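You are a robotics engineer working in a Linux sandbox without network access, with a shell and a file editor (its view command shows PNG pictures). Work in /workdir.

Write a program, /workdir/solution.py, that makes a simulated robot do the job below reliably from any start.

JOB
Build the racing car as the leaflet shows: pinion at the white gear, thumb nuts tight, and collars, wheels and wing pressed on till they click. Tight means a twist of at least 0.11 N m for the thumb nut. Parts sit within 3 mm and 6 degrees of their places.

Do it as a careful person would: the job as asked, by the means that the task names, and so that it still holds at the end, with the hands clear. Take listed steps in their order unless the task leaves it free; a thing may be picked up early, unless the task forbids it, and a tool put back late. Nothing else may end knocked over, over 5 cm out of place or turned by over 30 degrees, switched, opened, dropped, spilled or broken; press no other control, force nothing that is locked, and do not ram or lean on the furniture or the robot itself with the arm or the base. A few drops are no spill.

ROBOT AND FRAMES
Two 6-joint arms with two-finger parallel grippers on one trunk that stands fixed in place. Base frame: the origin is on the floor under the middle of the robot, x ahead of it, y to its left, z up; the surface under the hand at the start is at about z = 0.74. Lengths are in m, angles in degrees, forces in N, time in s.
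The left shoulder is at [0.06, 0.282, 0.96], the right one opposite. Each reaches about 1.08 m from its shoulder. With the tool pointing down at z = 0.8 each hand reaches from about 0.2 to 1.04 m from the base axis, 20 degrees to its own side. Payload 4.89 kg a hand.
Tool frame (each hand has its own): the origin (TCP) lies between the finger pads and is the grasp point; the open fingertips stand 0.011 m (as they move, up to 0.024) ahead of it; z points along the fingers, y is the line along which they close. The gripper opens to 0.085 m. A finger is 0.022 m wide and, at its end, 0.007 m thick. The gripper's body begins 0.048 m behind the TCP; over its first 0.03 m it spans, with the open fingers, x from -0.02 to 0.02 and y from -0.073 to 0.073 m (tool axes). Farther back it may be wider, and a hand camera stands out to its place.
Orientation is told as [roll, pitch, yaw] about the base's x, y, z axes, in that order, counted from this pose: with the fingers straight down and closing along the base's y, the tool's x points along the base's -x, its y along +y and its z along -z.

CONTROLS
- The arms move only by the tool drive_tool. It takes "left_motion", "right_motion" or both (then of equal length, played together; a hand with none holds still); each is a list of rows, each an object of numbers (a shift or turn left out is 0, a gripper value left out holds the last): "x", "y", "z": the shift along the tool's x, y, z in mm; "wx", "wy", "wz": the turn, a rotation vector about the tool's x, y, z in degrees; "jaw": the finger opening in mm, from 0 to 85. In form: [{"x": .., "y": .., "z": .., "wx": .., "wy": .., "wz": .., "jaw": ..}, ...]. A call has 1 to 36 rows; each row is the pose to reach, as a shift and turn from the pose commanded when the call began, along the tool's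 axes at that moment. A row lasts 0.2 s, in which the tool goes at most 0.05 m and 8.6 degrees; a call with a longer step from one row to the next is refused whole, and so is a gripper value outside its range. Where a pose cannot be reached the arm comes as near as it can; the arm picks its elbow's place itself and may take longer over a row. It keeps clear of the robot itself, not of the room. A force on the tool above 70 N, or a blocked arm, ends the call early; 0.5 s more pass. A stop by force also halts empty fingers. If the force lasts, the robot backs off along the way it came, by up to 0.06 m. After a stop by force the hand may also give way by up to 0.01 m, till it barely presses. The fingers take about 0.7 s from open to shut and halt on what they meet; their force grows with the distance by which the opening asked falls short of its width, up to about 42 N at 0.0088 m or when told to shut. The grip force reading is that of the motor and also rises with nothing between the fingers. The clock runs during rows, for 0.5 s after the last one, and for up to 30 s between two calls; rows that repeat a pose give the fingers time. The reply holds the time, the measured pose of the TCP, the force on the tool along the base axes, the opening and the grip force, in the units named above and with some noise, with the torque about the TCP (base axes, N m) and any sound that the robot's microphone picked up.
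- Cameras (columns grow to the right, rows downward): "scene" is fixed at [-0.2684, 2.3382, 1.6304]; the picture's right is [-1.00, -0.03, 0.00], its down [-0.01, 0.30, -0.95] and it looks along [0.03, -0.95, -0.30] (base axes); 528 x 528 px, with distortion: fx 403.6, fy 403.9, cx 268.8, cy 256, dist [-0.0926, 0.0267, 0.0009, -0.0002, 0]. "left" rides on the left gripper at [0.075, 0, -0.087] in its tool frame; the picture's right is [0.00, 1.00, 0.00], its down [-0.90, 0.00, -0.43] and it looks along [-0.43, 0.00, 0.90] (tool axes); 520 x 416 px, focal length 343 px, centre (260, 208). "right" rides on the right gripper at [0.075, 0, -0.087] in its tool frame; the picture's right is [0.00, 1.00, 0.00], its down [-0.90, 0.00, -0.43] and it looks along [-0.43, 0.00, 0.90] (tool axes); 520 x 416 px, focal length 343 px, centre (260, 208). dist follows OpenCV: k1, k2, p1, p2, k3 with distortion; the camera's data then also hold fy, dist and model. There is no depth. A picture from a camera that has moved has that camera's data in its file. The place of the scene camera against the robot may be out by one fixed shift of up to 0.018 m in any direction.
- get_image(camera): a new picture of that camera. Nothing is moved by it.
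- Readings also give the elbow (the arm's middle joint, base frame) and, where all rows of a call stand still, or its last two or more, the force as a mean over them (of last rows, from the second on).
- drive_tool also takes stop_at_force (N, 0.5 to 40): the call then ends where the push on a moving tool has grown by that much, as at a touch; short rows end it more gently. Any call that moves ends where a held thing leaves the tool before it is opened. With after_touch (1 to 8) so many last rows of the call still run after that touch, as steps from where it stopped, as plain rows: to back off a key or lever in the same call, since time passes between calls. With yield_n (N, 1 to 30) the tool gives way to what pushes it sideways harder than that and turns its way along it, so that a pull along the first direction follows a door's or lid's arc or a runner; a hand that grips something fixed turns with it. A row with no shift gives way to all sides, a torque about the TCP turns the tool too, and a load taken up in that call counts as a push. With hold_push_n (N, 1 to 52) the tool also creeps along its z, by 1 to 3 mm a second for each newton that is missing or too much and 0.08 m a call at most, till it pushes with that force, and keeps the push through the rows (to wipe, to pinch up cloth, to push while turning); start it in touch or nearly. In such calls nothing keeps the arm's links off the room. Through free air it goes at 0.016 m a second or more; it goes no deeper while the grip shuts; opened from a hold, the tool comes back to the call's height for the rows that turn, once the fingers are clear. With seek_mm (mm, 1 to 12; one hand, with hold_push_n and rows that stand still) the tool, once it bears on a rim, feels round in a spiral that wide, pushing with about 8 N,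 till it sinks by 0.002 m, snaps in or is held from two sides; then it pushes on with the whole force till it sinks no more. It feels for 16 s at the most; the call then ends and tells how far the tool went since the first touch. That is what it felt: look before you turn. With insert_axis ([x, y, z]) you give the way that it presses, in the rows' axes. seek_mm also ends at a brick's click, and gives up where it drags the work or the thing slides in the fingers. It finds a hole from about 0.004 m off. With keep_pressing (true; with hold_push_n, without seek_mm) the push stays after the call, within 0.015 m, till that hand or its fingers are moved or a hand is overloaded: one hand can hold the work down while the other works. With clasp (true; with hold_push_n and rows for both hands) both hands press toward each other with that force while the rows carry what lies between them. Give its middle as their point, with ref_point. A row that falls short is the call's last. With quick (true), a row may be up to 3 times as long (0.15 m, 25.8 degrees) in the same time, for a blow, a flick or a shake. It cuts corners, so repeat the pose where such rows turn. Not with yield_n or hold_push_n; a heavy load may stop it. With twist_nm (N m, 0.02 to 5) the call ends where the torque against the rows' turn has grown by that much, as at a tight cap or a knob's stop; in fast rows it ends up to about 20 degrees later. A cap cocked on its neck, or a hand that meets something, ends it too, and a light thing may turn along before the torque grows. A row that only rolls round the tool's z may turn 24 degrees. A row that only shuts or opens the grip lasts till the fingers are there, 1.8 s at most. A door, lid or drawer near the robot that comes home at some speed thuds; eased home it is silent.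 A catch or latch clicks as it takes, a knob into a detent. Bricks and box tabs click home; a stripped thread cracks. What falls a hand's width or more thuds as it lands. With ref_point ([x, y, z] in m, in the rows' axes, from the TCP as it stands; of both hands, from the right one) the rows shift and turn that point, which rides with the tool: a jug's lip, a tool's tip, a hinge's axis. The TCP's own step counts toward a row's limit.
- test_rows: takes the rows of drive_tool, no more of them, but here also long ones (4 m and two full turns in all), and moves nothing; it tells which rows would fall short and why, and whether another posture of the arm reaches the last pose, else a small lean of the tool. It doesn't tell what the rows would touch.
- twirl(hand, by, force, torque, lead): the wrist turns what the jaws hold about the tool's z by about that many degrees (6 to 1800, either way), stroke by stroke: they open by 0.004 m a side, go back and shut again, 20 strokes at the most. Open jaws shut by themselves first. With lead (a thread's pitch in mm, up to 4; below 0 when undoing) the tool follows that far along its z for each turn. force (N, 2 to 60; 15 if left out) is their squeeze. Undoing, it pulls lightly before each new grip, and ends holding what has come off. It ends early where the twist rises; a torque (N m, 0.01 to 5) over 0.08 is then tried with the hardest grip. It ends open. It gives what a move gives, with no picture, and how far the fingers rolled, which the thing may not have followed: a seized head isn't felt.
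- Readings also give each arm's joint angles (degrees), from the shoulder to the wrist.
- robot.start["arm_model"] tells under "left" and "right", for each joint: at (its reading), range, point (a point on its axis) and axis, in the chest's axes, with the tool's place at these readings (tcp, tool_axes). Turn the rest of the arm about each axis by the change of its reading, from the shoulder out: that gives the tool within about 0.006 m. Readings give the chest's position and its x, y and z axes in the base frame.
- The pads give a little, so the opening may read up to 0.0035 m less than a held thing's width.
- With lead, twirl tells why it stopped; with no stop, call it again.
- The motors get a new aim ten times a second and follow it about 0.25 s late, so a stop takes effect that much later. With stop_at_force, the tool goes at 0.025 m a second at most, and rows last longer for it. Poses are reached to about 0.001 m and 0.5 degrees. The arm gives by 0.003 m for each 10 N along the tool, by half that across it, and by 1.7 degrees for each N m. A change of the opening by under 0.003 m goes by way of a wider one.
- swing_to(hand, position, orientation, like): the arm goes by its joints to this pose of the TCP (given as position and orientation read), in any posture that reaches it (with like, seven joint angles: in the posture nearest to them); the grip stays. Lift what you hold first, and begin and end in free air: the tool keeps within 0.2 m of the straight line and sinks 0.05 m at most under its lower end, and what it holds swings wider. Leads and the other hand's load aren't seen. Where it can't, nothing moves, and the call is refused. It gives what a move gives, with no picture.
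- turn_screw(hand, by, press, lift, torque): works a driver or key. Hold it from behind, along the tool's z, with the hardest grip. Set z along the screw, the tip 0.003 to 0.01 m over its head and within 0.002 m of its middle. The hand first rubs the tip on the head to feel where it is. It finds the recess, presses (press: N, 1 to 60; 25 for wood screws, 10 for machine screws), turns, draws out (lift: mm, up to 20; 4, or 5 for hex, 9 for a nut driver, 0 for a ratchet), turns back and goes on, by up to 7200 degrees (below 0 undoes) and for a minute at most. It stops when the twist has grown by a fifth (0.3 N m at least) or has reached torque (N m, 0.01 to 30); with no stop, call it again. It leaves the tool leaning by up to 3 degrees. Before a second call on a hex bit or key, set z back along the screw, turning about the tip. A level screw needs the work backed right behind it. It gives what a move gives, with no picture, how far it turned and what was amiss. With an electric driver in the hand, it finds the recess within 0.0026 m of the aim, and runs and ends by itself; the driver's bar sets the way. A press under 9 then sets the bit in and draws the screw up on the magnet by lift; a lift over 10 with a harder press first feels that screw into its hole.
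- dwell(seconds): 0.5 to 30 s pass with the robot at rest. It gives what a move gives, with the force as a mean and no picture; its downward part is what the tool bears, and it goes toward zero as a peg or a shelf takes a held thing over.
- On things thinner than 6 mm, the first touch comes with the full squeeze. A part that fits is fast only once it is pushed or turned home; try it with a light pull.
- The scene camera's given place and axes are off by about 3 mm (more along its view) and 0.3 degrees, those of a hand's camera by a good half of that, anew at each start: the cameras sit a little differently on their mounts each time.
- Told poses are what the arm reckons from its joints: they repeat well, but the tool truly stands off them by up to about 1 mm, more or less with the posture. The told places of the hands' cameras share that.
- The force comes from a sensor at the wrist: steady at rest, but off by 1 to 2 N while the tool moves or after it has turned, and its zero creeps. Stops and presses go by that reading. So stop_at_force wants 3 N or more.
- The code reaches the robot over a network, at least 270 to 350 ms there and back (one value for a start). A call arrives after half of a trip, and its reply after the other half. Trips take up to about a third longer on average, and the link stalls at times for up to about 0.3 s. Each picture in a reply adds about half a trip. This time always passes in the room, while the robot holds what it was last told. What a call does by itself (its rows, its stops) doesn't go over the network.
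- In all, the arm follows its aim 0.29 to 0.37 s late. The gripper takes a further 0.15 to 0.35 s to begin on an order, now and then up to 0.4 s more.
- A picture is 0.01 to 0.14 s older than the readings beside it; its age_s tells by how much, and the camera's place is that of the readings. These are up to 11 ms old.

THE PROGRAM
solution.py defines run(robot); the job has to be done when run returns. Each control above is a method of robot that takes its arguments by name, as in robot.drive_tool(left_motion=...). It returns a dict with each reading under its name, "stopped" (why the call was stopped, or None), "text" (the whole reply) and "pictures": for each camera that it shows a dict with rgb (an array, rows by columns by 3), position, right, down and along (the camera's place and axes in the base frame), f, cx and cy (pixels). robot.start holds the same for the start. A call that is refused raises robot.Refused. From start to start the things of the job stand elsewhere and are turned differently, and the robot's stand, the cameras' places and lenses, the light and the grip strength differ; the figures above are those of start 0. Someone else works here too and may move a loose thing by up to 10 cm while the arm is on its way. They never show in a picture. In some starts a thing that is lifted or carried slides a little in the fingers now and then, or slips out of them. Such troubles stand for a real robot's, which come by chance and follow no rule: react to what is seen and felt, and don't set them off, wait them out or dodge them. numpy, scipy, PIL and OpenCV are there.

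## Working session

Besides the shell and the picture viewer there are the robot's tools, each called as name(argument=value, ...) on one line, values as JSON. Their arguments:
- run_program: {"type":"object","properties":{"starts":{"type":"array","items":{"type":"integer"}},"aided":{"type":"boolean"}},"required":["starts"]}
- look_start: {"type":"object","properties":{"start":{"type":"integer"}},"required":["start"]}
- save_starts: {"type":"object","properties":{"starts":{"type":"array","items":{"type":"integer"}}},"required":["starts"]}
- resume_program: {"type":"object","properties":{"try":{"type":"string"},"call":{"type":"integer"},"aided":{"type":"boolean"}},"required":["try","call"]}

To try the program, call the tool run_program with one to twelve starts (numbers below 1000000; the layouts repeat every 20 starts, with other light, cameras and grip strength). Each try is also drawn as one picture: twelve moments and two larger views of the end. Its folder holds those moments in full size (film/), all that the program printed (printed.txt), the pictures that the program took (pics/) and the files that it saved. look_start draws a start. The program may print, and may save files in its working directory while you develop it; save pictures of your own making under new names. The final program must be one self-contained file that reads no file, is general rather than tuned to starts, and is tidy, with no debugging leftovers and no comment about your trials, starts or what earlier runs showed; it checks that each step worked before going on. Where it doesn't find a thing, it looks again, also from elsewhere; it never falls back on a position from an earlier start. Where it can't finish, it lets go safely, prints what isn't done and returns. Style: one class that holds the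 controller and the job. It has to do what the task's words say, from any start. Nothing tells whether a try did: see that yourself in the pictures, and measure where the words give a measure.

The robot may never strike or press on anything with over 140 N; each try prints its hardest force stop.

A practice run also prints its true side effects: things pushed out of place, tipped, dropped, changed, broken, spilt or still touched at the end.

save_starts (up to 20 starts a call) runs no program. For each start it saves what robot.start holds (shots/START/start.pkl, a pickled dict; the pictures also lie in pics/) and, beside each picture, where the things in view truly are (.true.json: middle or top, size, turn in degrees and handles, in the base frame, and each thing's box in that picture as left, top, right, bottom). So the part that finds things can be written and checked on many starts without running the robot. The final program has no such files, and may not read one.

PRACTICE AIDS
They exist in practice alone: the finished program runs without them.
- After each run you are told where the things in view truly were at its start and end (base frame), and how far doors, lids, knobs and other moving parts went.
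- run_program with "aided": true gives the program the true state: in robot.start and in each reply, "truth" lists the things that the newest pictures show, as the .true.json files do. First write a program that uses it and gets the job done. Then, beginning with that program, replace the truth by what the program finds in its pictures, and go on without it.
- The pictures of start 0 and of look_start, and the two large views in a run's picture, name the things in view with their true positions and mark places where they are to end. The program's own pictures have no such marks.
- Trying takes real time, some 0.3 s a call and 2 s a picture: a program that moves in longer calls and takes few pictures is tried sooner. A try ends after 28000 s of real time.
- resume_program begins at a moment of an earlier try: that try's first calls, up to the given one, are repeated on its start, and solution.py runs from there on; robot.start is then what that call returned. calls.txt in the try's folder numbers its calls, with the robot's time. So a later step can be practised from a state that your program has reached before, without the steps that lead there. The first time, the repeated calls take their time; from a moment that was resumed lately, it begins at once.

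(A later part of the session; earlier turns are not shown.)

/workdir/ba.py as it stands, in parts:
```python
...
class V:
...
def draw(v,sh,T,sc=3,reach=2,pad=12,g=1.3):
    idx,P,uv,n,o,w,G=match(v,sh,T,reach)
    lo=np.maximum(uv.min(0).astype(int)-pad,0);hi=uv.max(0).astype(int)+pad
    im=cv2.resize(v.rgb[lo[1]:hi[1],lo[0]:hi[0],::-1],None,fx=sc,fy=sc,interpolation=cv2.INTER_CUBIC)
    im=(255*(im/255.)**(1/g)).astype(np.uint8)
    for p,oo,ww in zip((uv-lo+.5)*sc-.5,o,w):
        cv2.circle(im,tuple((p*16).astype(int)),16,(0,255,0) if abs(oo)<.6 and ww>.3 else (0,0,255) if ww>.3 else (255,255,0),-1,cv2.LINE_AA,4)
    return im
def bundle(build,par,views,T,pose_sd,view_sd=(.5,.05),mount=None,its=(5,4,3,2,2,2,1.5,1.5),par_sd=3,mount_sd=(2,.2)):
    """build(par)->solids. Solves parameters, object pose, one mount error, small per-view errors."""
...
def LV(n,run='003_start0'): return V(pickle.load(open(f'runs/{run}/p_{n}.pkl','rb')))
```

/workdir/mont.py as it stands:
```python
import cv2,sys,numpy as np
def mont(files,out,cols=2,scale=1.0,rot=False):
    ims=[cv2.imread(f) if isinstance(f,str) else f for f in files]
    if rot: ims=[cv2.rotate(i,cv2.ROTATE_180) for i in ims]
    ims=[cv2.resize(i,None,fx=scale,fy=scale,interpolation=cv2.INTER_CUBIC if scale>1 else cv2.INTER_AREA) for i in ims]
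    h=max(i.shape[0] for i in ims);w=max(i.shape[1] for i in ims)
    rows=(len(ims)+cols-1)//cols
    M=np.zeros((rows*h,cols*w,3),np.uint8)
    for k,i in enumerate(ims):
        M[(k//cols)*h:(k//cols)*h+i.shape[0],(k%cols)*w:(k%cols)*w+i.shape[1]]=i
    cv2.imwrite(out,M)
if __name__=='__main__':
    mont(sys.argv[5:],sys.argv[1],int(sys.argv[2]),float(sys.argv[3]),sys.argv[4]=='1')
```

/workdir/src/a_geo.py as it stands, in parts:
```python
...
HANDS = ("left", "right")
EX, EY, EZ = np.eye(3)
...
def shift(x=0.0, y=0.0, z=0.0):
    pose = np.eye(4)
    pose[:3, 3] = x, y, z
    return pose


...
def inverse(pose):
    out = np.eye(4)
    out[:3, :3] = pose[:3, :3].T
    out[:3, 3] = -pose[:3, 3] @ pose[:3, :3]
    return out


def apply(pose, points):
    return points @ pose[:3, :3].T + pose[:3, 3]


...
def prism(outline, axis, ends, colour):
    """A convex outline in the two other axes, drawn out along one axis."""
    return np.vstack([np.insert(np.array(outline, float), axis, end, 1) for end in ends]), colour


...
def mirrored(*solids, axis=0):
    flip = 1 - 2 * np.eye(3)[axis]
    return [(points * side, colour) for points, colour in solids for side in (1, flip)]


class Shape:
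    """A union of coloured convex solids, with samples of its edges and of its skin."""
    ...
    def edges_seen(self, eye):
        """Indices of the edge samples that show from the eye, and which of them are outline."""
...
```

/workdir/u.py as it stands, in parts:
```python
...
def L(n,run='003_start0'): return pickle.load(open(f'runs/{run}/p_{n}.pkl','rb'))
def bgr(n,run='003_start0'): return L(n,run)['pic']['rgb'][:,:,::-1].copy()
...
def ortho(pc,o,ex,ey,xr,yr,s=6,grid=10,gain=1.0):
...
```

View /workdir/v/a.png

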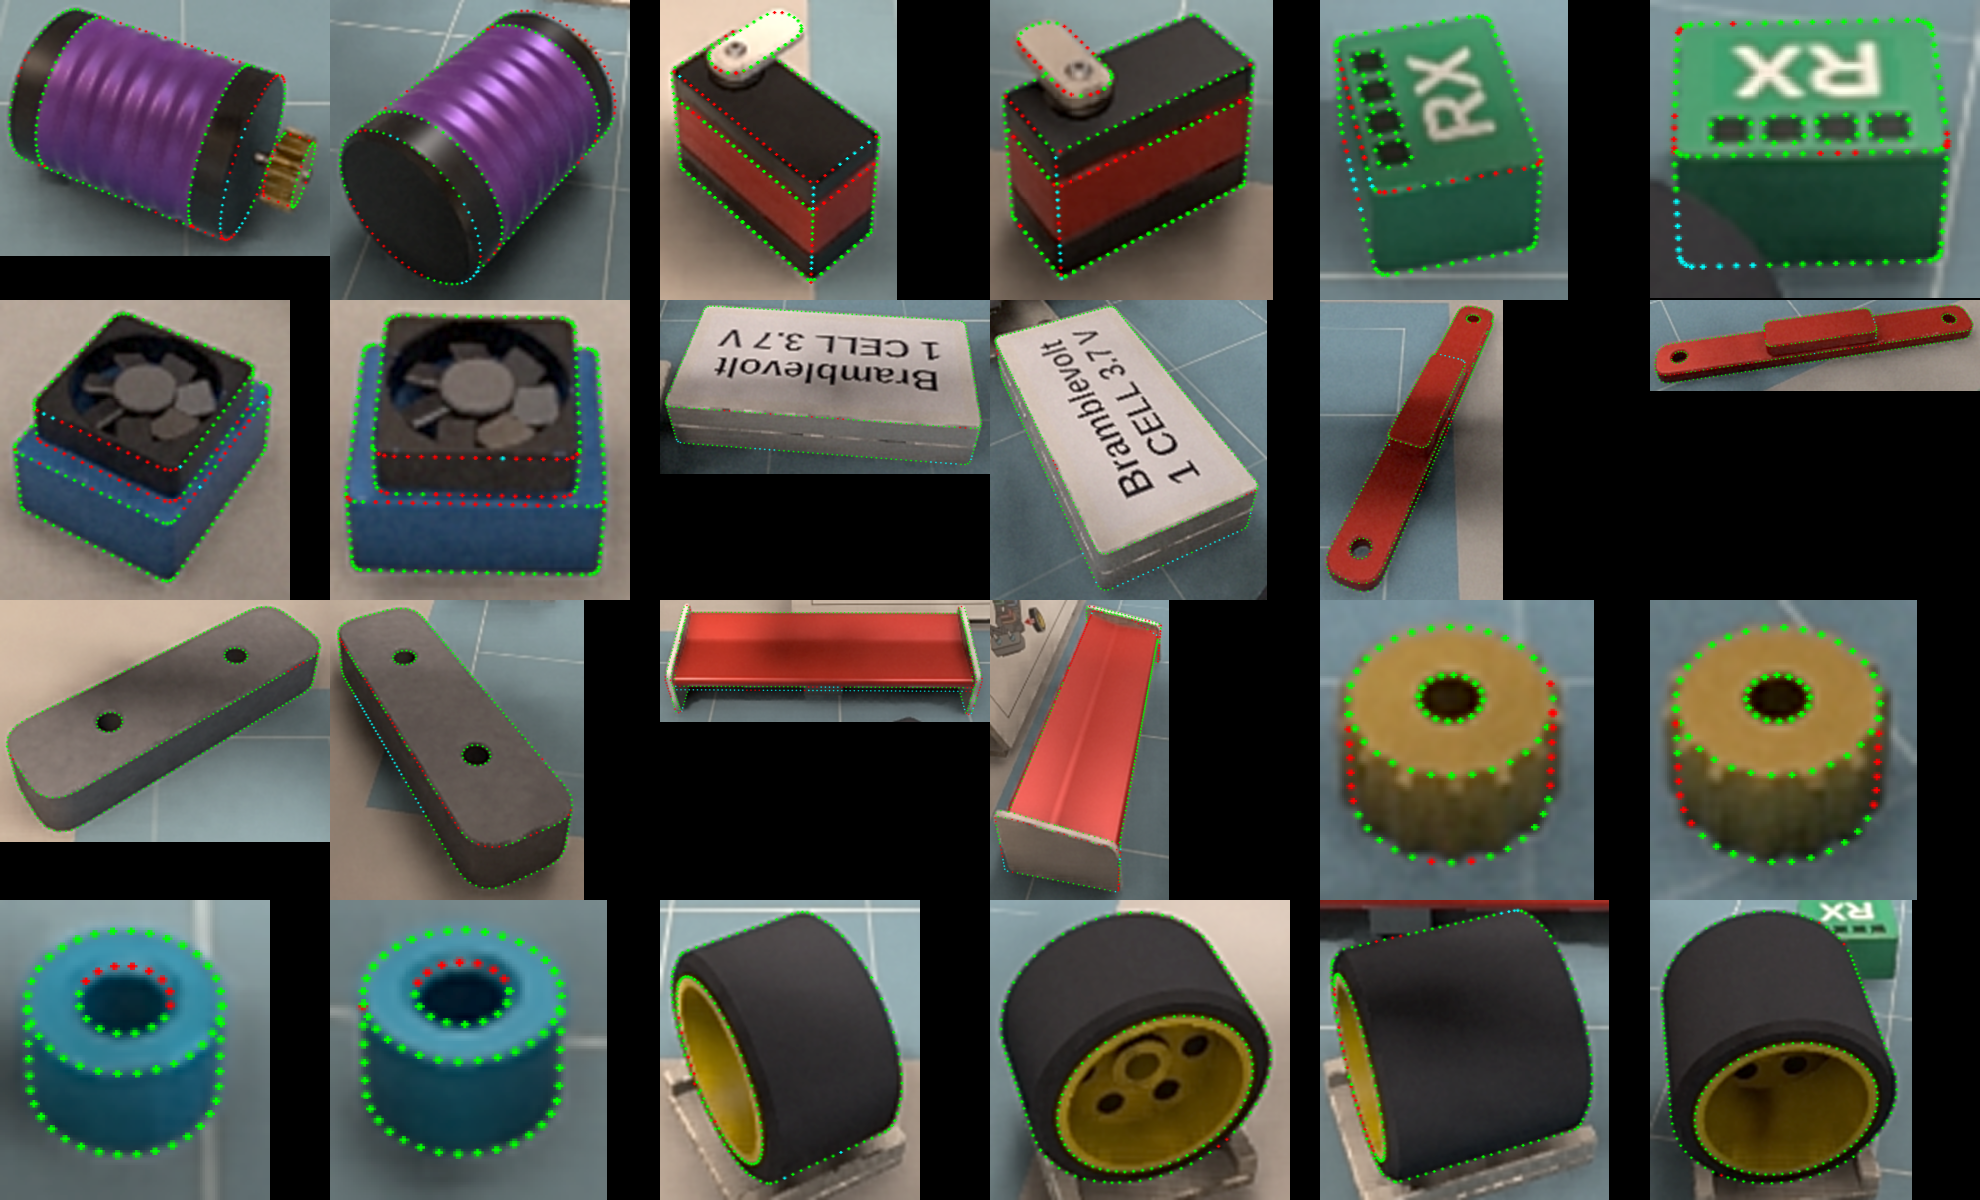

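run_program(starts=[0])

```text
start 0: the program ran to its end; ended at 51 s after 34 calls; force stops 0; side effects: none; picture: runs/004_start0/film.png
truly, at the start (base frame, m): electric motor middle [0.756, 0.263, 0.758], turned -116.0 degrees; steering servo middle [0.684, 0.335, 0.755], turned 44.0 degrees; radio receiver middle [0.795, 0.088, 0.747], turned 12.0 degrees; speed controller middle [0.502, -0.113, 0.75], turned 149.0 degrees; flat battery middle [0.79, -0.158, 0.749], turned 85.0 degrees; battery brace middle [0.829, -0.402, 0.746], turned 160.0 degrees; foam bumper middle [0.886, 0.304, 0.748], turned -54.0 degrees; rear wing middle [0.871, 0.166, 0.753], turned -91.0 degrees; thumb nut middle [0.719, -0.234, 0.745], turned 96.0 degrees; post collar middle [0.699, 0.216, 0.744], turned 159.0 degrees; narrow foam wheel middle [0.562, 0.131, 0.765], turned -151.0 degrees; wide foam wheel middle [0.803, 0.152, 0.765], turned -161.0 degrees; thumb nut middle [0.902, -0.321, 0.745], turned -119.0 degrees; post collar middle [0.668, -0.362, 0.744], turned -175.0 degrees; narrow foam wheel middle [0.561, -0.171, 0.765], turned -10.0 degrees; wide foam wheel middle [0.797, -0.251, 0.765], turned 10.0 degrees
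truly, at the end (base frame, m): electric motor middle [0.756, 0.263, 0.758], turned -116.0 degrees; steering servo middle [0.684, 0.335, 0.755], turned 44.0 degrees; speed controller middle [0.502, -0.113, 0.75], turned 149.0 degrees; flat battery middle [0.79, -0.158, 0.749], turned 85.0 degrees; battery brace middle [0.829, -0.402, 0.746], turned 160.0 degrees; foam bumper middle [0.886, 0.304, 0.748], turned -54.0 degrees; rear wing middle [0.871, 0.166, 0.753], turned -91.0 degrees; narrow foam wheel middle [0.562, 0.131, 0.765], turned -151.0 degrees; wide foam wheel middle [0.803, 0.152, 0.765], turned -161.0 degrees; narrow foam wheel middle [0.561, -0.171, 0.765], turned -10.0 degrees; wide foam wheel middle [0.797, -0.251, 0.765], turned 10.0 degrees; chock middle [0.74, 0.165, 0.744], turned -90.0 degrees; racing car chassis middle [0.726, -0.04, 0.792], turned -90.0 degrees
 11.5 [0.4201, 0.1003, 0.8599] [0.0, 0.0, 0.0] [-0.3, 0.4, 0.5] [-0.06, -0.05, 0.01] 0.0852 0.1 {'left_mean force': [-0.1, 0.2, 0.11], 'right_mean force': [1.03, 1.13, 0.7]}
 14.3 [0.4201, 0.1003, 0.8599] [0.0, 0.0, 0.0] [0.0, 0.4, -0.4] [-0.05, 0.0, 0.01] 0.0704 0.0 {'left_mean force': [-0.3, 0.32, -0.27], 'right_mean force': [0.91, 1.06, 0.77]}
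 17.2 [0.4201, 0.1003, 0.8599] [0.0, 0.0, 0.0] [-0.5, 0.3, -0.6] [-0.03, -0.08, 0.01] 0.0552 0.1 {'left_mean force': [-0.58, 0.34, -0.55], 'right_mean force': [0.88, 1.03, 0.77]}
 20.0 [0.4201, 0.1003, 0.8599] [0.0, 0.0, 0.0] [-0.3, 0.5, 0.1] [-0.06, -0.06, 0.01] 0.0404 0.0 {'left_mean force': [-0.49, 0.46, -0.38], 'right_mean force': [0.95, 0.96, 0.76]}
 22.7 [0.4201, 0.1003, 0.8599] [0.0, 0.0, 0.0] [-0.9, 0.1, -0.4] [-0.01, -0.14, 0.02] 0.0252 0.1 {'left_mean force': [-0.56, 0.45, -0.34], 'right_mean force': [0.94, 0.9, 0.74]}
 25.5 [0.4201, 0.1003, 0.8599] [0.0, 0.0, 0.0] [-0.5, 1.3, 0.0] [-0.18, -0.08, 0.02] 0.0124 0.1 {'left_mean force': [-0.44, 0.85, -0.31], 'right_mean force': [0.94, 0.98, 0.7]}
 28.2 [0.4201, 0.1003, 0.8599] [0.0, 0.0, 0.0] [-0.4, 0.6, -0.2] [-0.09, -0.05, 0.02] 0.0 31.0 {'left_mean force': [-0.44, 0.95, -0.17], 'right_mean force': [1.02, 0.98, 0.62]}
 41.6 [0.4201, 0.1001, 0.86] [-0.1, 0.0, -90.1] [-1.8, -0.6, 1.2] [0.12, -0.3, 0.01] 0.02 0.0 {'left_mean force': [-2.18, -0.88, 1.21], 'right_mean force': [0.41, 0.95, 0.77]}
 44.6 [0.4201, 0.1001, 0.86] [-0.1, 0.0, -90.1] [-2.3, -1.2, 1.3] [0.2, -0.36, 0.02] 0.04 0.1 {'left_mean force': [-2.01, -0.72, 1.31], 'right_mean force': [0.44, 0.9, 0.84]}
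 47.3 [0.4201, 0.1001, 0.86] [-0.1, 0.0, -90.1] [-1.5, -0.6, 1.0] [0.12, -0.26, 0.01] 0.06 0.1 {'left_mean force': [-2.03, -0.73, 1.18], 'right_mean force': [0.4, 0.9, 0.85]}
 50.0 [0.4201, 0.1001, 0.86] [-0.1, 0.0, -90.1] [-1.2, -0.6, 1.2] [0.14, -0.21, 0.02] 0.0848 0.0 {'left_mean force': [-1.66, -0.86, 1.11], 'right_mean force': [0.51, 0.95, 0.94]}
{'stopped': None, 'text': 'left hand would fall short: row 1 (row 1: joint 3 at its end (1 is at the shoulder); short by 0.402 m and 0.0 degrees; no clear posture reaches the last pose from here)', 'left hand would fall short': 'row 1 (row 1: joint 3 at its end (1 is at the shoulder); short by 0.402 m and 0.0 degrees; no clear posture reaches the last pose from here)', 'pictures': {}}
```

```bash
cd /workdir; python3 - <<'E'
from u import *
r='004_start0'
g=lambda im:(255*(im/255.)**.6).astype(np.uint8)
mont([g(bgr(f'f{w}',r)[170:]) for w in(85,40,12,0)],'v/a.png',2,1.7)
o=np.array([.4201,.1001,.86])
a=[ortho(L(f'g{w}',r)['pic'],o+[0,-.011,0],[1,0,0],[0,0,1],(-5,85),(-30,100),4,gain=1.8) for w in(0,20,40,60,85)]
b=[cv2.resize(ortho(L(n,r)['pic'],o,[1,0,0],[0,0,1],(-200,200),(-40,320),2,20,gain=1.5),(902,812)) for n in('g_far','g_far2')]
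cv2.imwrite('v/b.png',np.vstack([np.hstack(a)[:,:1804],np.hstack(b)]))
E
```

```text
(no output)
```

View /workdir/v/a.png

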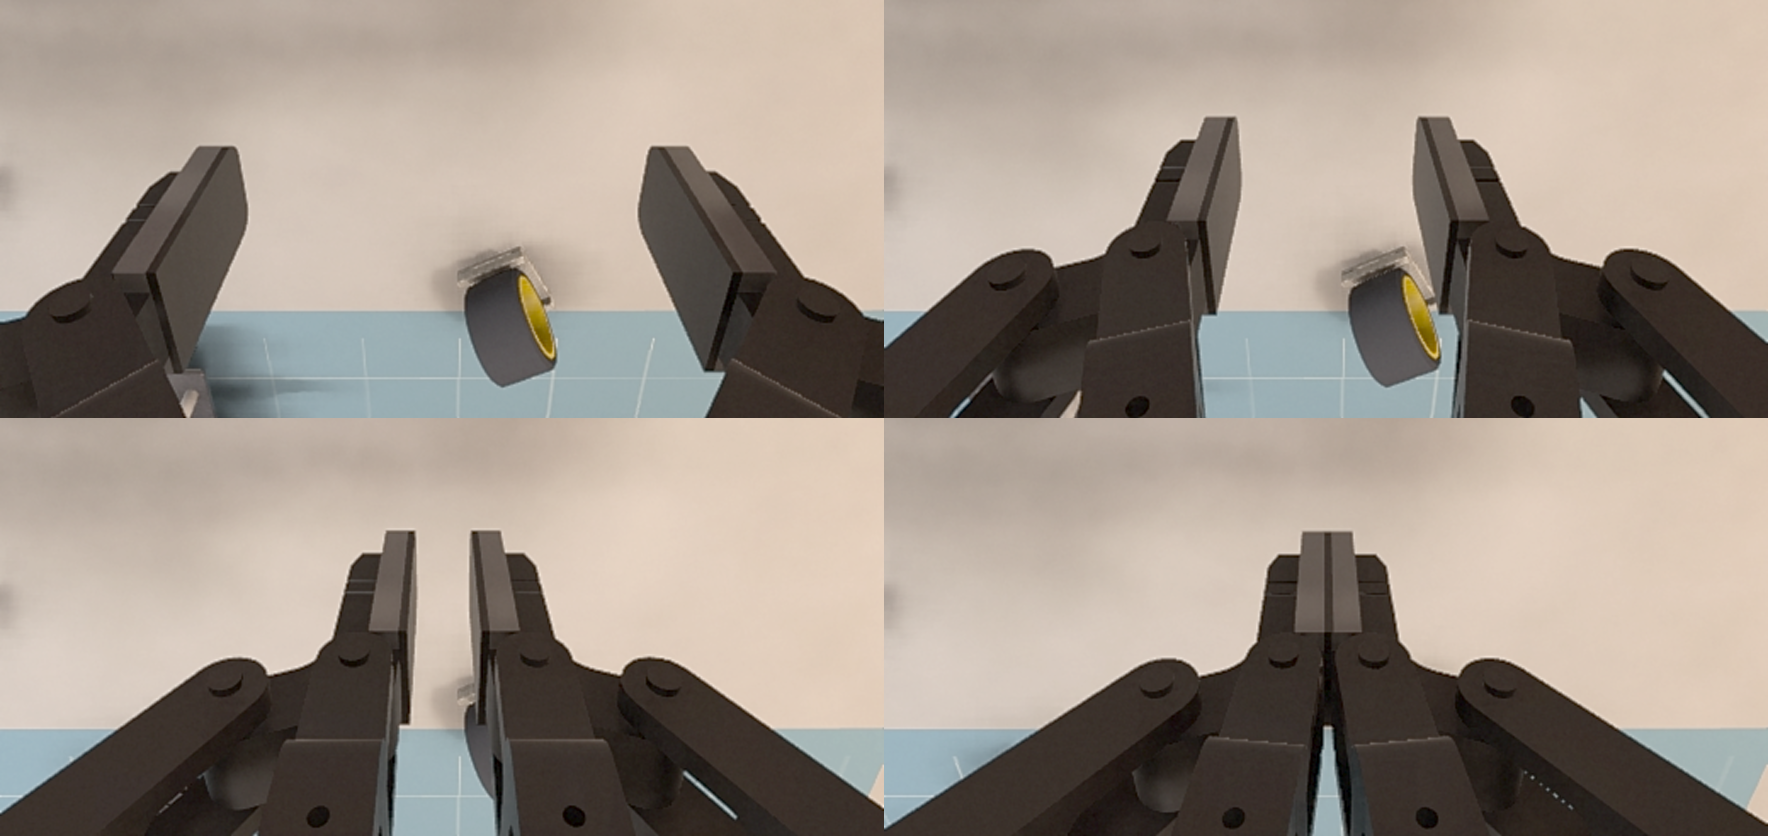

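View /workdir/v/b.png

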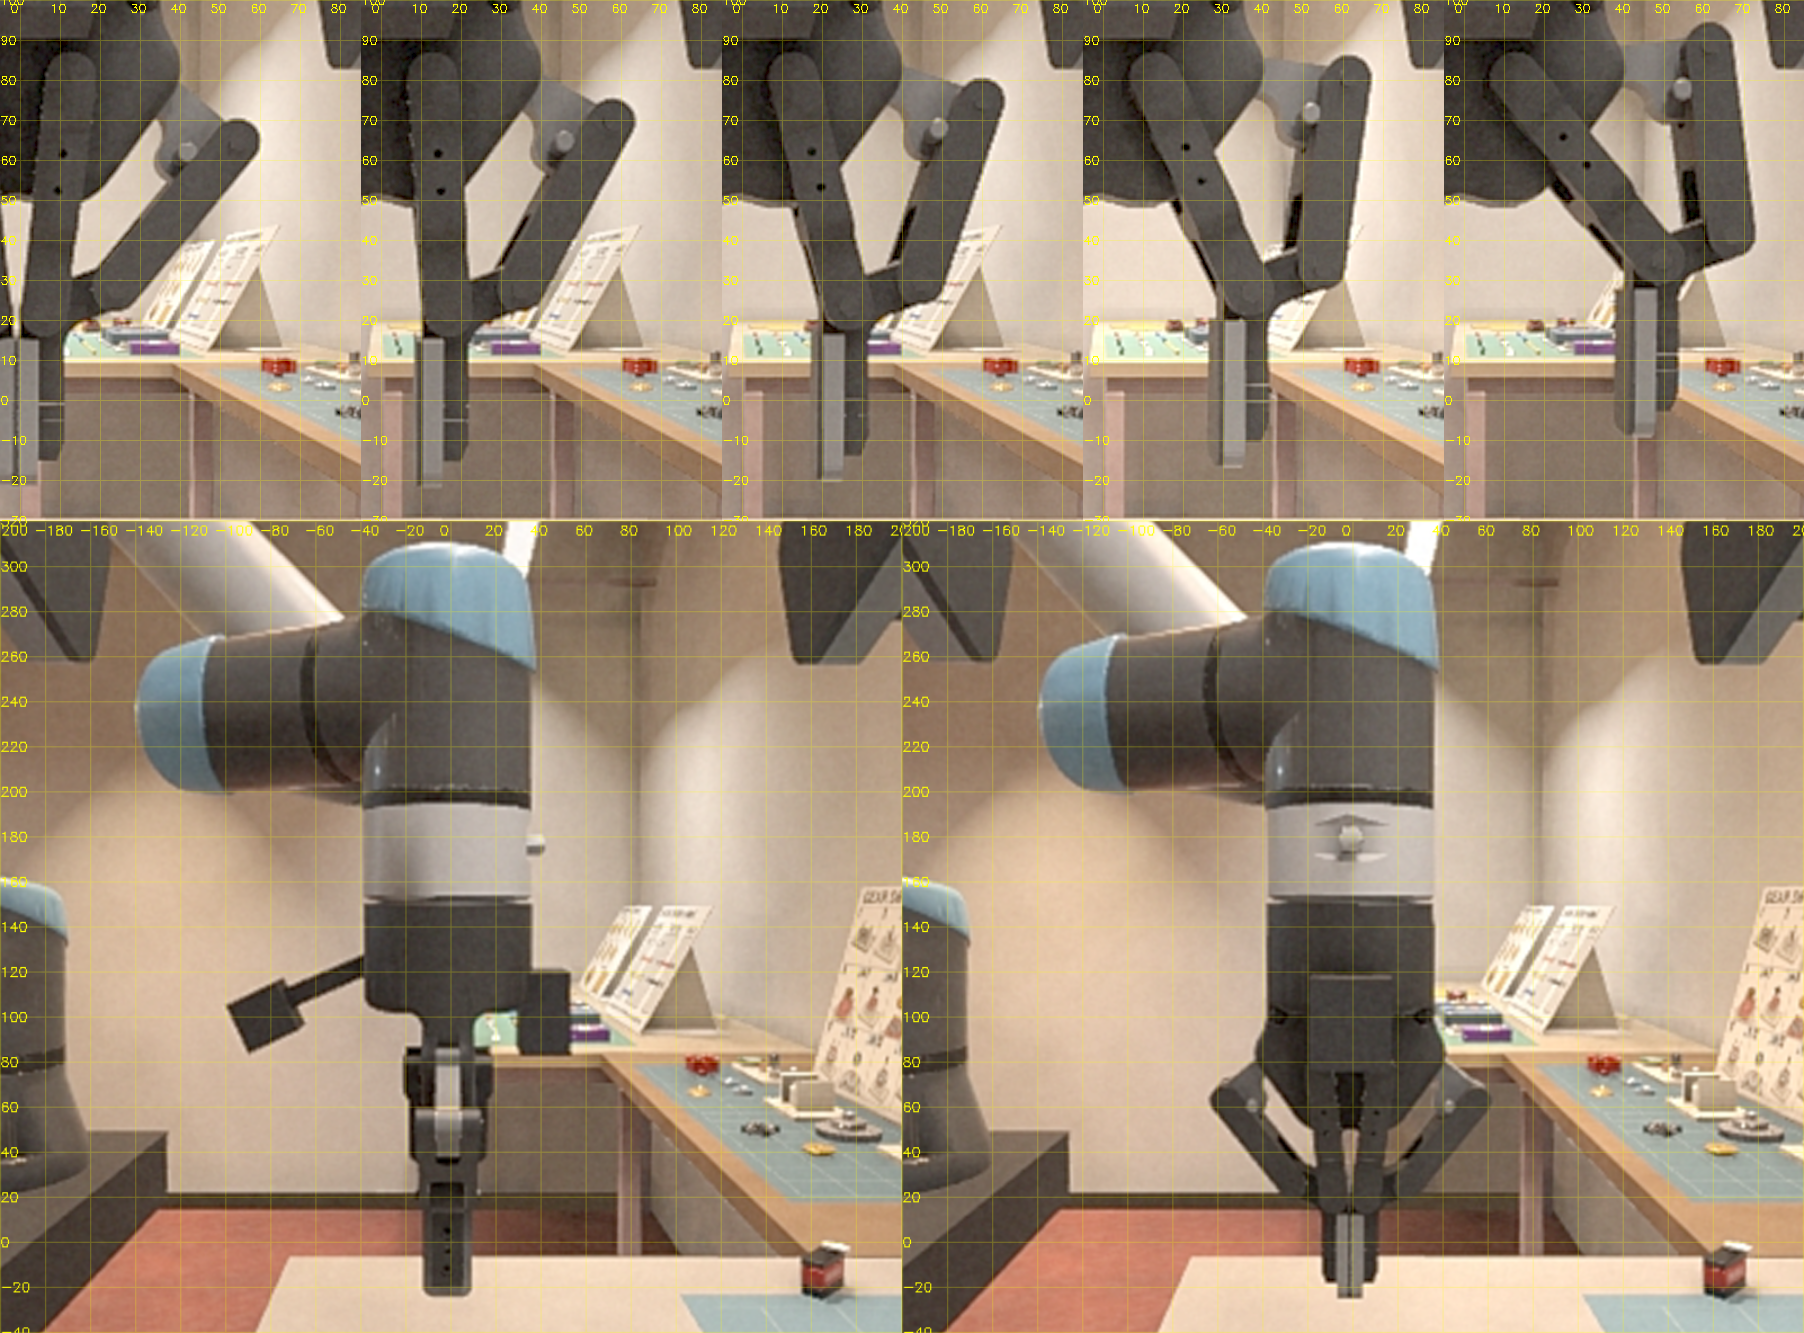

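```bash
cd /workdir; cat > fit_f.py <<'E'
from ba import *
R0=np.diag([-1.,1,-1])
def tool(d,h):
    T=np.eye(4);T[:3,:3]=Rotation.from_euler('xyz',d[h+'_orientation'],degrees=True).as_matrix()@R0;T[:3,3]=np.array(d[h+'_position'])*1000;return T
vs=[];M=[]
for s in range(20):
    d=pickle.load(open(f'shots/{s}/start.pkl','rb'))
    for h in HANDS:
        v=V(dict(pic=d['pictures'][h]));v.mask[:]=0;m=inverse(tool(d,h))@v.pose;M.append(np.r_[m[:3,3],m[:3,2],m[:3,0]]);vs.append(v)
M=np.array(M);print(M.mean(0).round(4),M.std(0).round(4))
a=M.mean(0)[3:6]*[1,0,1];a/=np.linalg.norm(a);MT=np.eye(4);MT[:3,:3]=np.c_[EY,np.cross(a,EY),a];MT[:3,3]=M.mean(0)[:3]*[1,0,1];print(MT)
for v in vs:v.pose0=MT
def build(p):
    o=[(s*(p.hx-p.r+p.r*np.cos(a)),p.tip-p.r+p.r*np.sin(a)) for s in(-1,1) for a in np.linspace(0,np.pi/2,5)]+[(s*p.hx,p.tip-p.L) for s in(-1,1)]
    return mirrored(prism(o,1,(p.y0,p.y0+p.t),0),prism([(p.y0+5,p.tip-p.b0),(p.y0+p.bt-2,p.tip-p.b0),(p.y0+p.bt,p.tip-p.b1),(p.y0+p.bt,p.tip-36),(p.y0+5,p.tip-36)],0,(-p.bx,p.bx),0),axis=1)
par=dict(r=4,tip=11.2,L=37.5,y0=42.6,t=6.5,b0=6,b1=11,bt=13,bx=7,hx=11)
sh,T,mt,cam=bundle(build,par,vs,np.eye(4),[0]*6,view_sd=(1,.1),mount_sd=(0,0),its=(8,7,6,5,4,3,2,2,2,1.5))
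print(cam[:6].round(2),cam.mean(0).round(2),cam.std(0).round(2))
mont([draw(v,sh,T,2.2) for v in vs[:8]],'v/a.png',2)
E
python3 fit_f.py
```

```text
[ 7.50400e+01  3.55000e-02 -8.78675e+01 -4.30100e-01  0.00000e+00
  9.02800e-01  2.00000e-04  1.00000e+00  1.00000e-04] [7.255e-01 5.688e-01 2.342e-01 9.000e-04 9.000e-04 5.000e-04 9.000e-04
 0.000e+00 1.100e-03]
[[  0.          -0.90276411  -0.43013598  75.03997609]
 [  1.           0.           0.           0.        ]
 [  0.          -0.43013598   0.90276411 -87.86747237]
 [  0.           0.           0.           1.        ]]
r=9.08, tip=12.41, L=38.04, y0=43.28, t=5.01, b0=8.13, b1=13.01, bt=12.73, bx=7.02, hx=12.20
obj [ 0.  0.  0. -0. -0.  0.] mount [-0.  0.  0.  0. -0. -0.] [0. 0. 0. 0. 0. 0.] rms 0.19
[[-0.31  0.37 -2.52 -0.02  0.01  0.01]
 [-0.07 -0.48 -0.49  0.01 -0.04 -0.06]
 [-0.8   0.58  0.8   0.01 -0.02  0.02]
 [ 1.32  0.72 -0.38 -0.01  0.05 -0.03]
 [-0.22 -0.76 -0.28  0.03 -0.01 -0.  ]
 [ 0.88  0.36 -0.86 -0.01  0.03  0.05]] [-0.09  0.04  0.02  0.   -0.01 -0.01] [0.64 0.9  1.49 0.02 0.02 0.04]
```

View /workdir/v/a.png

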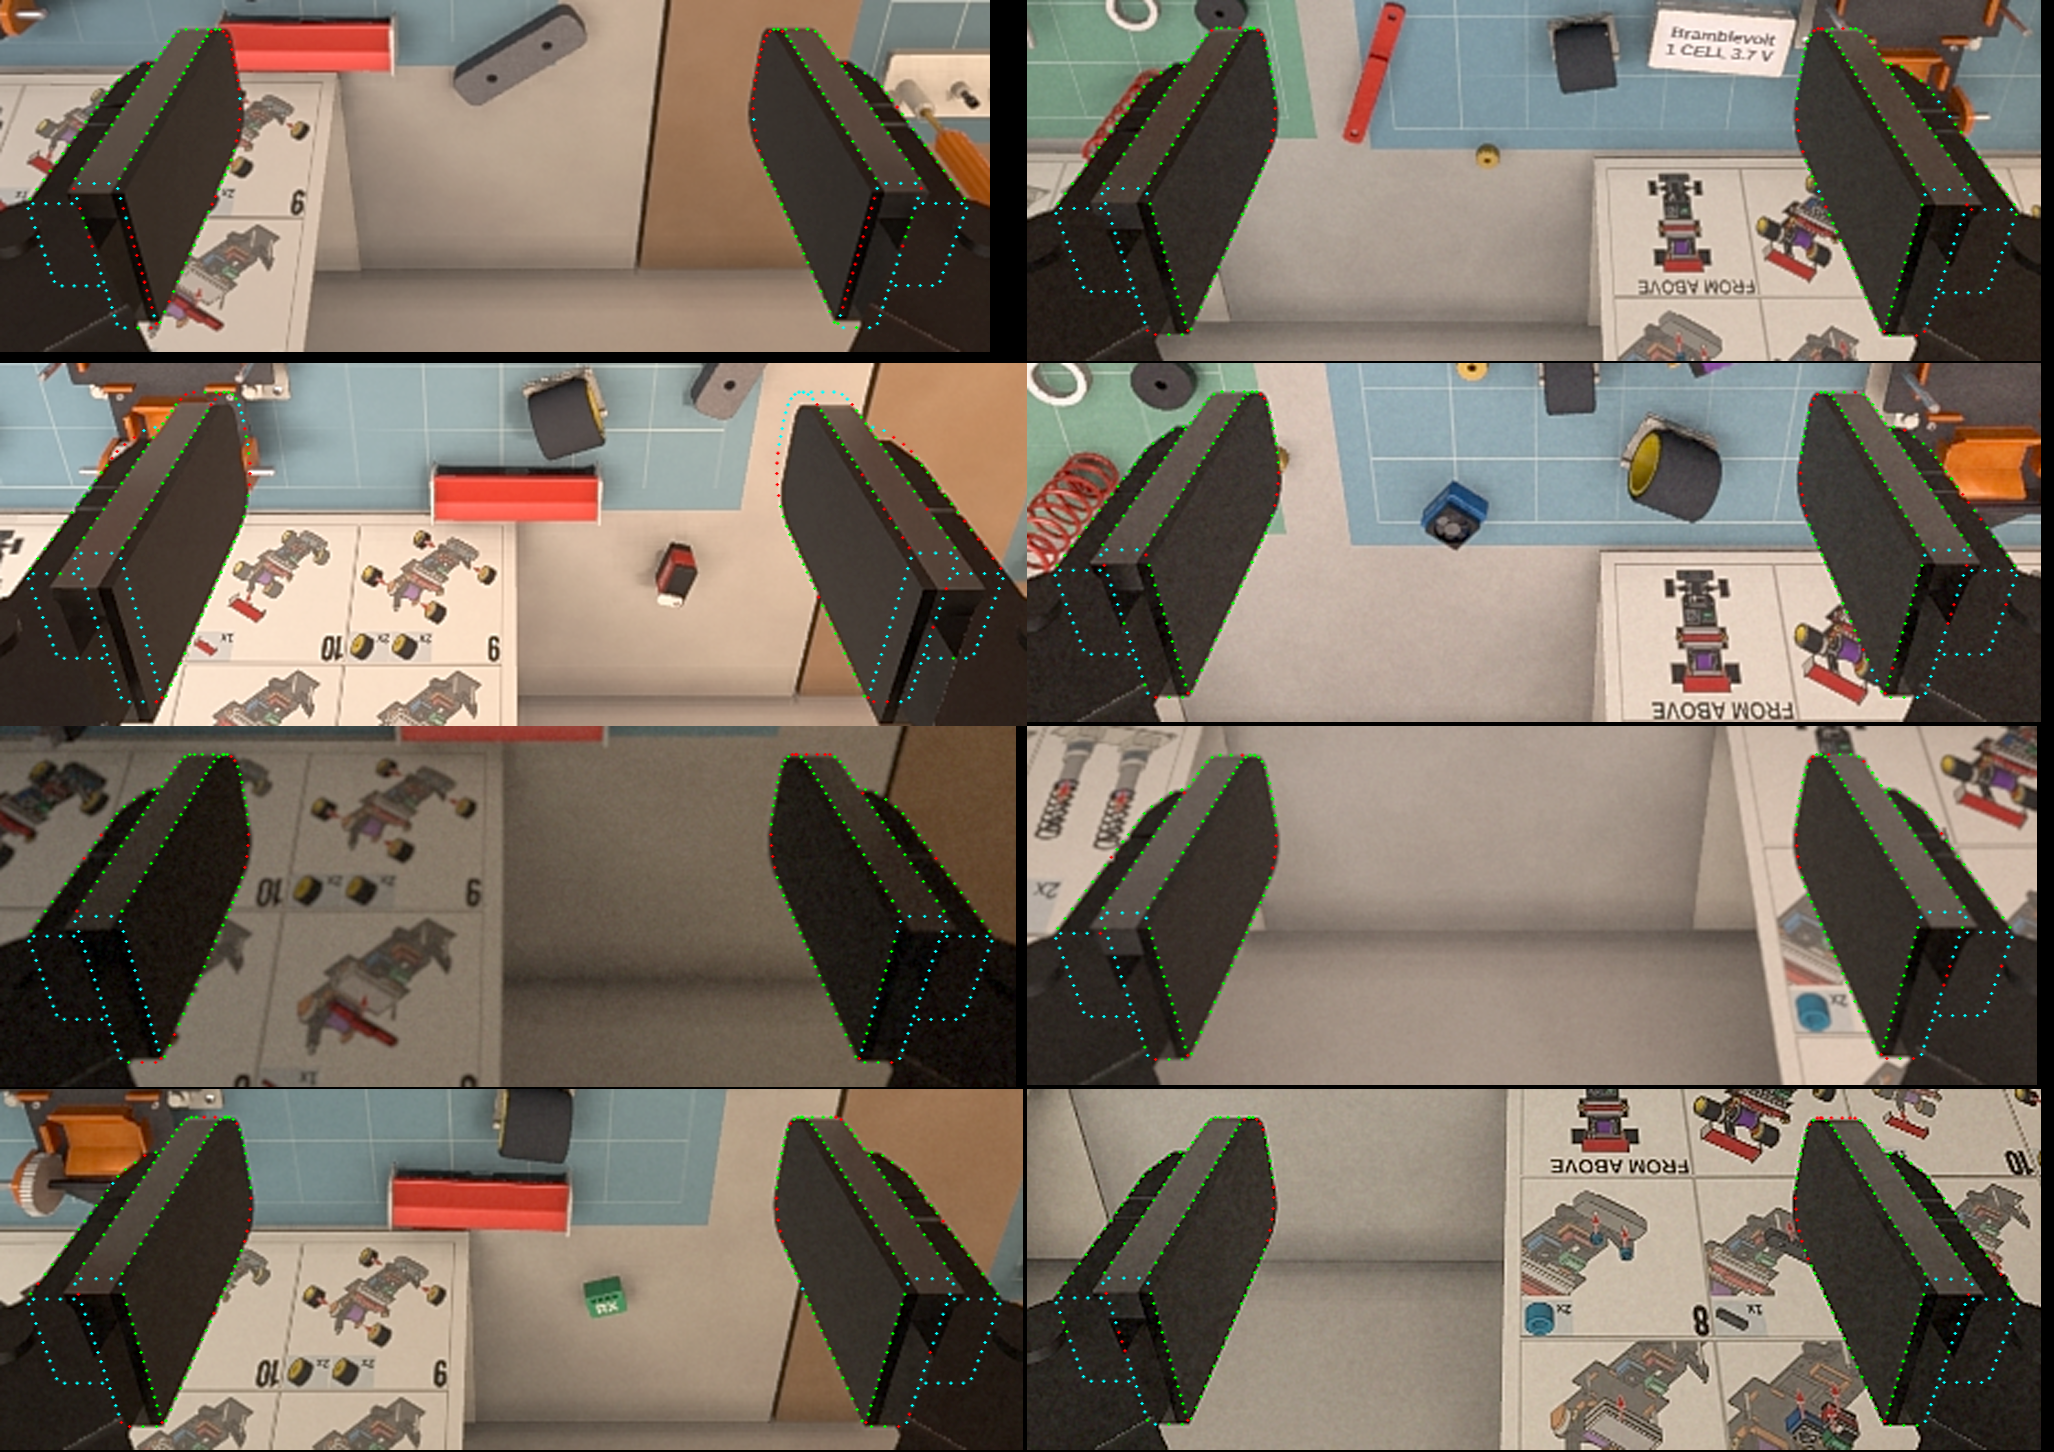

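save_starts(starts=[20,21,22,23,24,25,26,27,28,29,30,31,32,33,34,35,36,37,38,39])

```text
shots/20: start.pkl, pics/000_scene.true.json, pics/000_right.true.json, pics/000_left.true.json
shots/21: start.pkl, pics/000_scene.true.json, pics/000_right.true.json, pics/000_left.true.json
shots/22: start.pkl, pics/000_scene.true.json, pics/000_right.true.json, pics/000_left.true.json
shots/23: start.pkl, pics/000_scene.true.json, pics/000_right.true.json, pics/000_left.true.json
shots/24: start.pkl, pics/000_scene.true.json, pics/000_right.true.json, pics/000_left.true.json
shots/25: start.pkl, pics/000_scene.true.json, pics/000_right.true.json, pics/000_left.true.json
shots/26: start.pkl, pics/000_scene.true.json, pics/000_right.true.json, pics/000_left.true.json
shots/27: start.pkl, pics/000_scene.true.json, pics/000_right.true.json, pics/000_left.true.json
shots/28: start.pkl, pics/000_scene.true.json, pics/000_right.true.json, pics/000_left.true.json
shots/29: start.pkl, pics/000_scene.true.json, pics/000_right.true.json, pics/000_left.true.json
shots/30: start.pkl, pics/000_scene.true.json, pics/000_right.true.json, pics/000_left.true.json
shots/31: start.pkl, pics/000_scene.true.json, pics/000_right.true.json, pics/000_left.true.json
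shots/32: start.pkl, pics/000_scene.true.json, pics/000_right.true.json, pics/000_left.true.json
shots/33: start.pkl, pics/000_scene.true.json, pics/000_right.true.json, pics/000_left.true.json
shots/34: start.pkl, pics/000_scene.true.json, pics/000_right.true.json, pics/000_left.true.json
shots/35: start.pkl, pics/000_scene.true.json, pics/000_right.true.json, pics/000_left.true.json
shots/36: start.pkl, pics/000_scene.true.json, pics/000_right.true.json, pics/000_left.true.json
shots/37: start.pkl, pics/000_scene.true.json, pics/000_right.true.json, pics/000_left.true.json
shots/38: start.pkl, pics/000_scene.true.json, pics/000_right.true.json, pics/000_left.true.json
shots/39: start.pkl, pics/000_scene.true.json, pics/000_right.true.json, pics/000_left.true.json
```

save_starts(starts=[40,41,42,43,44,45,46,47,48,49,50,51,52,53,54,55,56,57,58,59])

```text
shots/40: start.pkl, pics/000_scene.true.json, pics/000_right.true.json, pics/000_left.true.json
shots/41: start.pkl, pics/000_scene.true.json, pics/000_right.true.json, pics/000_left.true.json
shots/42: start.pkl, pics/000_scene.true.json, pics/000_right.true.json, pics/000_left.true.json
shots/43: start.pkl, pics/000_scene.true.json, pics/000_right.true.json, pics/000_left.true.json
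shots/44: start.pkl, pics/000_scene.true.json, pics/000_right.true.json, pics/000_left.true.json
shots/45: start.pkl, pics/000_scene.true.json, pics/000_right.true.json, pics/000_left.true.json
shots/46: start.pkl, pics/000_scene.true.json, pics/000_right.true.json, pics/000_left.true.json
shots/47: start.pkl, pics/000_scene.true.json, pics/000_right.true.json, pics/000_left.true.json
shots/48: start.pkl, pics/000_scene.true.json, pics/000_right.true.json, pics/000_left.true.json
shots/49: start.pkl, pics/000_scene.true.json, pics/000_right.true.json, pics/000_left.true.json
shots/50: start.pkl, pics/000_scene.true.json, pics/000_right.true.json, pics/000_left.true.json
shots/51: start.pkl, pics/000_scene.true.json, pics/000_right.true.json, pics/000_left.true.json
shots/52: start.pkl, pics/000_scene.true.json, pics/000_right.true.json, pics/000_left.true.json
shots/53: start.pkl, pics/000_scene.true.json, pics/000_right.true.json, pics/000_left.true.json
shots/54: start.pkl, pics/000_scene.true.json, pics/000_right.true.json, pics/000_left.true.json
shots/55: start.pkl, pics/000_scene.true.json, pics/000_right.true.json, pics/000_left.true.json
shots/56: start.pkl, pics/000_scene.true.json, pics/000_right.true.json, pics/000_left.true.json
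shots/57: start.pkl, pics/000_scene.true.json, pics/000_right.true.json, pics/000_left.true.json
shots/58: start.pkl, pics/000_scene.true.json, pics/000_right.true.json, pics/000_left.true.json
shots/59: start.pkl, pics/000_scene.true.json, pics/000_right.true.json, pics/000_left.true.json
```

```bash
cd /workdir; cat > fit_f.py <<'E'
import ba
from ba import *
R0=np.diag([-1.,1,-1])
def tool(d,h):
    T=np.eye(4);T[:3,:3]=Rotation.from_euler('xyz',d[h+'_orientation'],degrees=True).as_matrix()@R0;T[:3,3]=np.array(d[h+'_position'])*1000;return T
vs=[];M=[]
for s in range(60):
    d=pickle.load(open(f'shots/{s}/start.pkl','rb'))
    for h in HANDS:
        v=V(dict(pic=d['pictures'][h]));v.mask[:]=0;v.mask[318:,:108]=1;v.mask[318:,-108:]=1;v.mask[378:]=1
        m=inverse(tool(d,h))@v.pose;M.append(np.r_[m[:3,3],m[:3,2],m[:3,0]]);vs.append(v)
M=np.array(M);print(M.mean(0).round(4),M.std(0).round(4))
for n in('c_top','c_top0','c_sideL0','nut1'):
    v=LV(n);print((inverse(tool(v.d['rd'],'right'))@v.pose)[:3,2:].T.round(4).ravel())
a=M.mean(0)[3:6]*[1,0,1];a/=np.linalg.norm(a);MT=np.eye(4);MT[:3,:3]=np.c_[EY,np.cross(a,EY),a];MT[:3,3]=M.mean(0)[:3]*[1,0,1];print(MT)
def build(p):
    o=[(s*(p.hx-p.r+p.r*np.cos(a)),p.tip-p.r+p.r*np.sin(a)) for s in(-1,1) for a in np.linspace(0,np.pi/2,5)]+[(s*p.hx2,p.tip-37.5) for s in(-1,1)]
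    return mirrored(prism(o,1,(p.y0,p.y0+p.t),0),prism([(p.y0+5,p.tip-p.b0),(p.y0+p.bt-2,p.tip-p.b0),(p.y0+p.bt,p.tip-p.b1),(p.y0+p.bt,p.tip-36),(p.y0+5,p.tip-36)],0,(-p.bx,p.bx),0),axis=1)
par=dict(r=3.5,tip=11.2,y0=42.6,t=6.5,b0=6,b1=11,bt=13,bx=7,hx=11,hx2=11)
es=Shape.edges_seen
def only(self,eye):
    i,o=es(self,eye);return i[o],o[o]
Shape.edges_seen=only
from types import SimpleNamespace as NS
sh=Shape(*build(NS(**par)))
i,_=sh.edges_seen(MT[:3,3]);q=apply(inverse(MT),sh.edge[i]);uv=q[:,:2]/q[:,2:]*343.3+[259.5,207.5];ok=vs[0].mask[uv[:,1].astype(int),uv[:,0].astype(int)]==0;q=q[ok];i=i[ok]
n=np.cross(q,sh.edge_along[i]@MT[:3,:3]);n*=np.sign((n*((sh.side_a+sh.side_b)[i]@MT[:3,:3])).sum(1))[:,None];n=n[:,:2]/np.linalg.norm(n[:,:2],axis=1,keepdims=True)
G=np.array(list(itertools.product(np.arange(-4,4.1,.5),np.arange(-4,4.1,.5),np.arange(-9,9.1,1))));C=[]
for v in vs:
    Q=q-G[:,None];uv=(Q[...,:2]/Q[...,2:]*343.3+[259.5,207.5]);g=np.log(v.img.mean(2)+10)
    f=lambda u:cv2.remap(g,u.astype(np.float32),None,cv2.INTER_LINEAR)
    c=G[(f(uv+1.5*n)-f(uv-1.5*n)).mean(1).argmax()];v.pose0=MT@shift(*c);C.append(c)
C=np.array(C);print(C.mean(0),C.std(0))
for rep in range(2):
    for v in vs: v.pose0=v.pose0@shift(*-C.mean(0))
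    C=C-C.mean(0)
    sh,T,mt,cam=bundle(build,par,vs,np.eye(4),[0]*6,view_sd=(1,.15),mount_sd=(0,0),its=(3,3,2,2,1.5))
    C=C+cam[:,:3]
    for v,c in zip(vs,C): v.pose0=MT@shift(*c)
print(np.c_[C,cam[:,3:]][:6].round(2),C.mean(0).round(2),C.std(0).round(2),cam.std(0).round(2),np.abs(C).max(0))
print(np.corrcoef(C.T,((M[:,:3]-MT[:3,3])@MT[:3,:3]).T)[:3,3:].round(2))
for k in(0,1):print('true-given, camera axes',(C[k]-(M[k,:3]-MT[:3,3])@MT[:3,:3]).round(2))
mont([draw(v,sh,T,2.2) for v in vs[:4]],'v/a.png',2)
E
python3 fit_f.py
```

```text
[ 7.50946e+01  2.01000e-02 -8.78524e+01 -4.30300e-01 -0.00000e+00
  9.02700e-01  3.00000e-04  1.00000e+00  2.00000e-04] [7.357e-01 6.079e-01 2.250e-01 1.000e-03 9.000e-04 5.000e-04 9.000e-04
 0.000e+00 1.000e-03]
[-4.28900e-01 -6.00000e-04  9.03400e-01  7.58668e+01 -1.00000e-01
 -8.80538e+01]
[-4.29300e-01 -3.00000e-04  9.03100e-01  7.55305e+01 -2.95000e-01
 -8.73676e+01]
[-4.30000e-01 -8.00000e-04  9.02800e-01  7.43986e+01 -7.53500e-01
 -8.79639e+01]
[ -0.4299  -0.       0.9029  75.3503  -0.5912 -88.0043]
[[  0.          -0.90268371  -0.43030467  75.09462513]
 [  1.           0.          -0.           0.        ]
 [  0.          -0.43030467   0.90268371 -87.85238613]
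 [  0.           0.           0.           1.        ]]
[-0.0375     -0.25833333  2.16666667] [1.11833675 1.11800293 2.15767364]
r=4.63, tip=10.72, y0=42.92, t=6.65, b0=6.12(±0.6), b1=11.12(±0.5), bt=13.71(±0.3), bx=6.68(±0.4), hx=10.90, hx2=11.08
obj [-0.  0. -0. -0. -0. -0.] mount [-0. -0.  0.  0. -0. -0.] [0. 0. 0. 0. 0. 0.] rms 0.15
r=4.63, tip=10.72, y0=42.91, t=6.65, b0=6.08(±0.6), b1=11.06(±0.5), bt=13.74(±0.3), bx=6.65(±0.4), hx=10.90, hx2=11.08
obj [ 0.  0. -0. -0. -0. -0.] mount [-0. -0.  0.  0. -0.  0.] [0. 0. 0. 0. 0. 0.] rms 0.15
[[-0.32  0.65 -4.05  0.03  0.03  0.03]
 [-0.1  -0.55 -1.38  0.01 -0.04 -0.08]
 [-1.   -0.67  2.72  0.01 -0.03 -0.11]
 [ 1.44  0.76 -1.4  -0.    0.02 -0.03]
 [-0.27 -0.91 -0.97  0.01 -0.02 -0.05]
 [ 0.94  0.32 -1.63  0.    0.01  0.06]] [-0.05 -0.    0.  ] [1.1  1.12 2.12] [0.03 0.03 0.07 0.01 0.03 0.07] [2.93815255 3.04623272 5.59132963]
[[-0.11  0.07  0.08]
 [ 0.07 -0.07 -0.13]
 [-0.03  0.04  0.08]]
true-given, camera axes [-0.42 -0.09 -4.35]
true-given, camera axes [ 0.25  0.15 -1.44]
```

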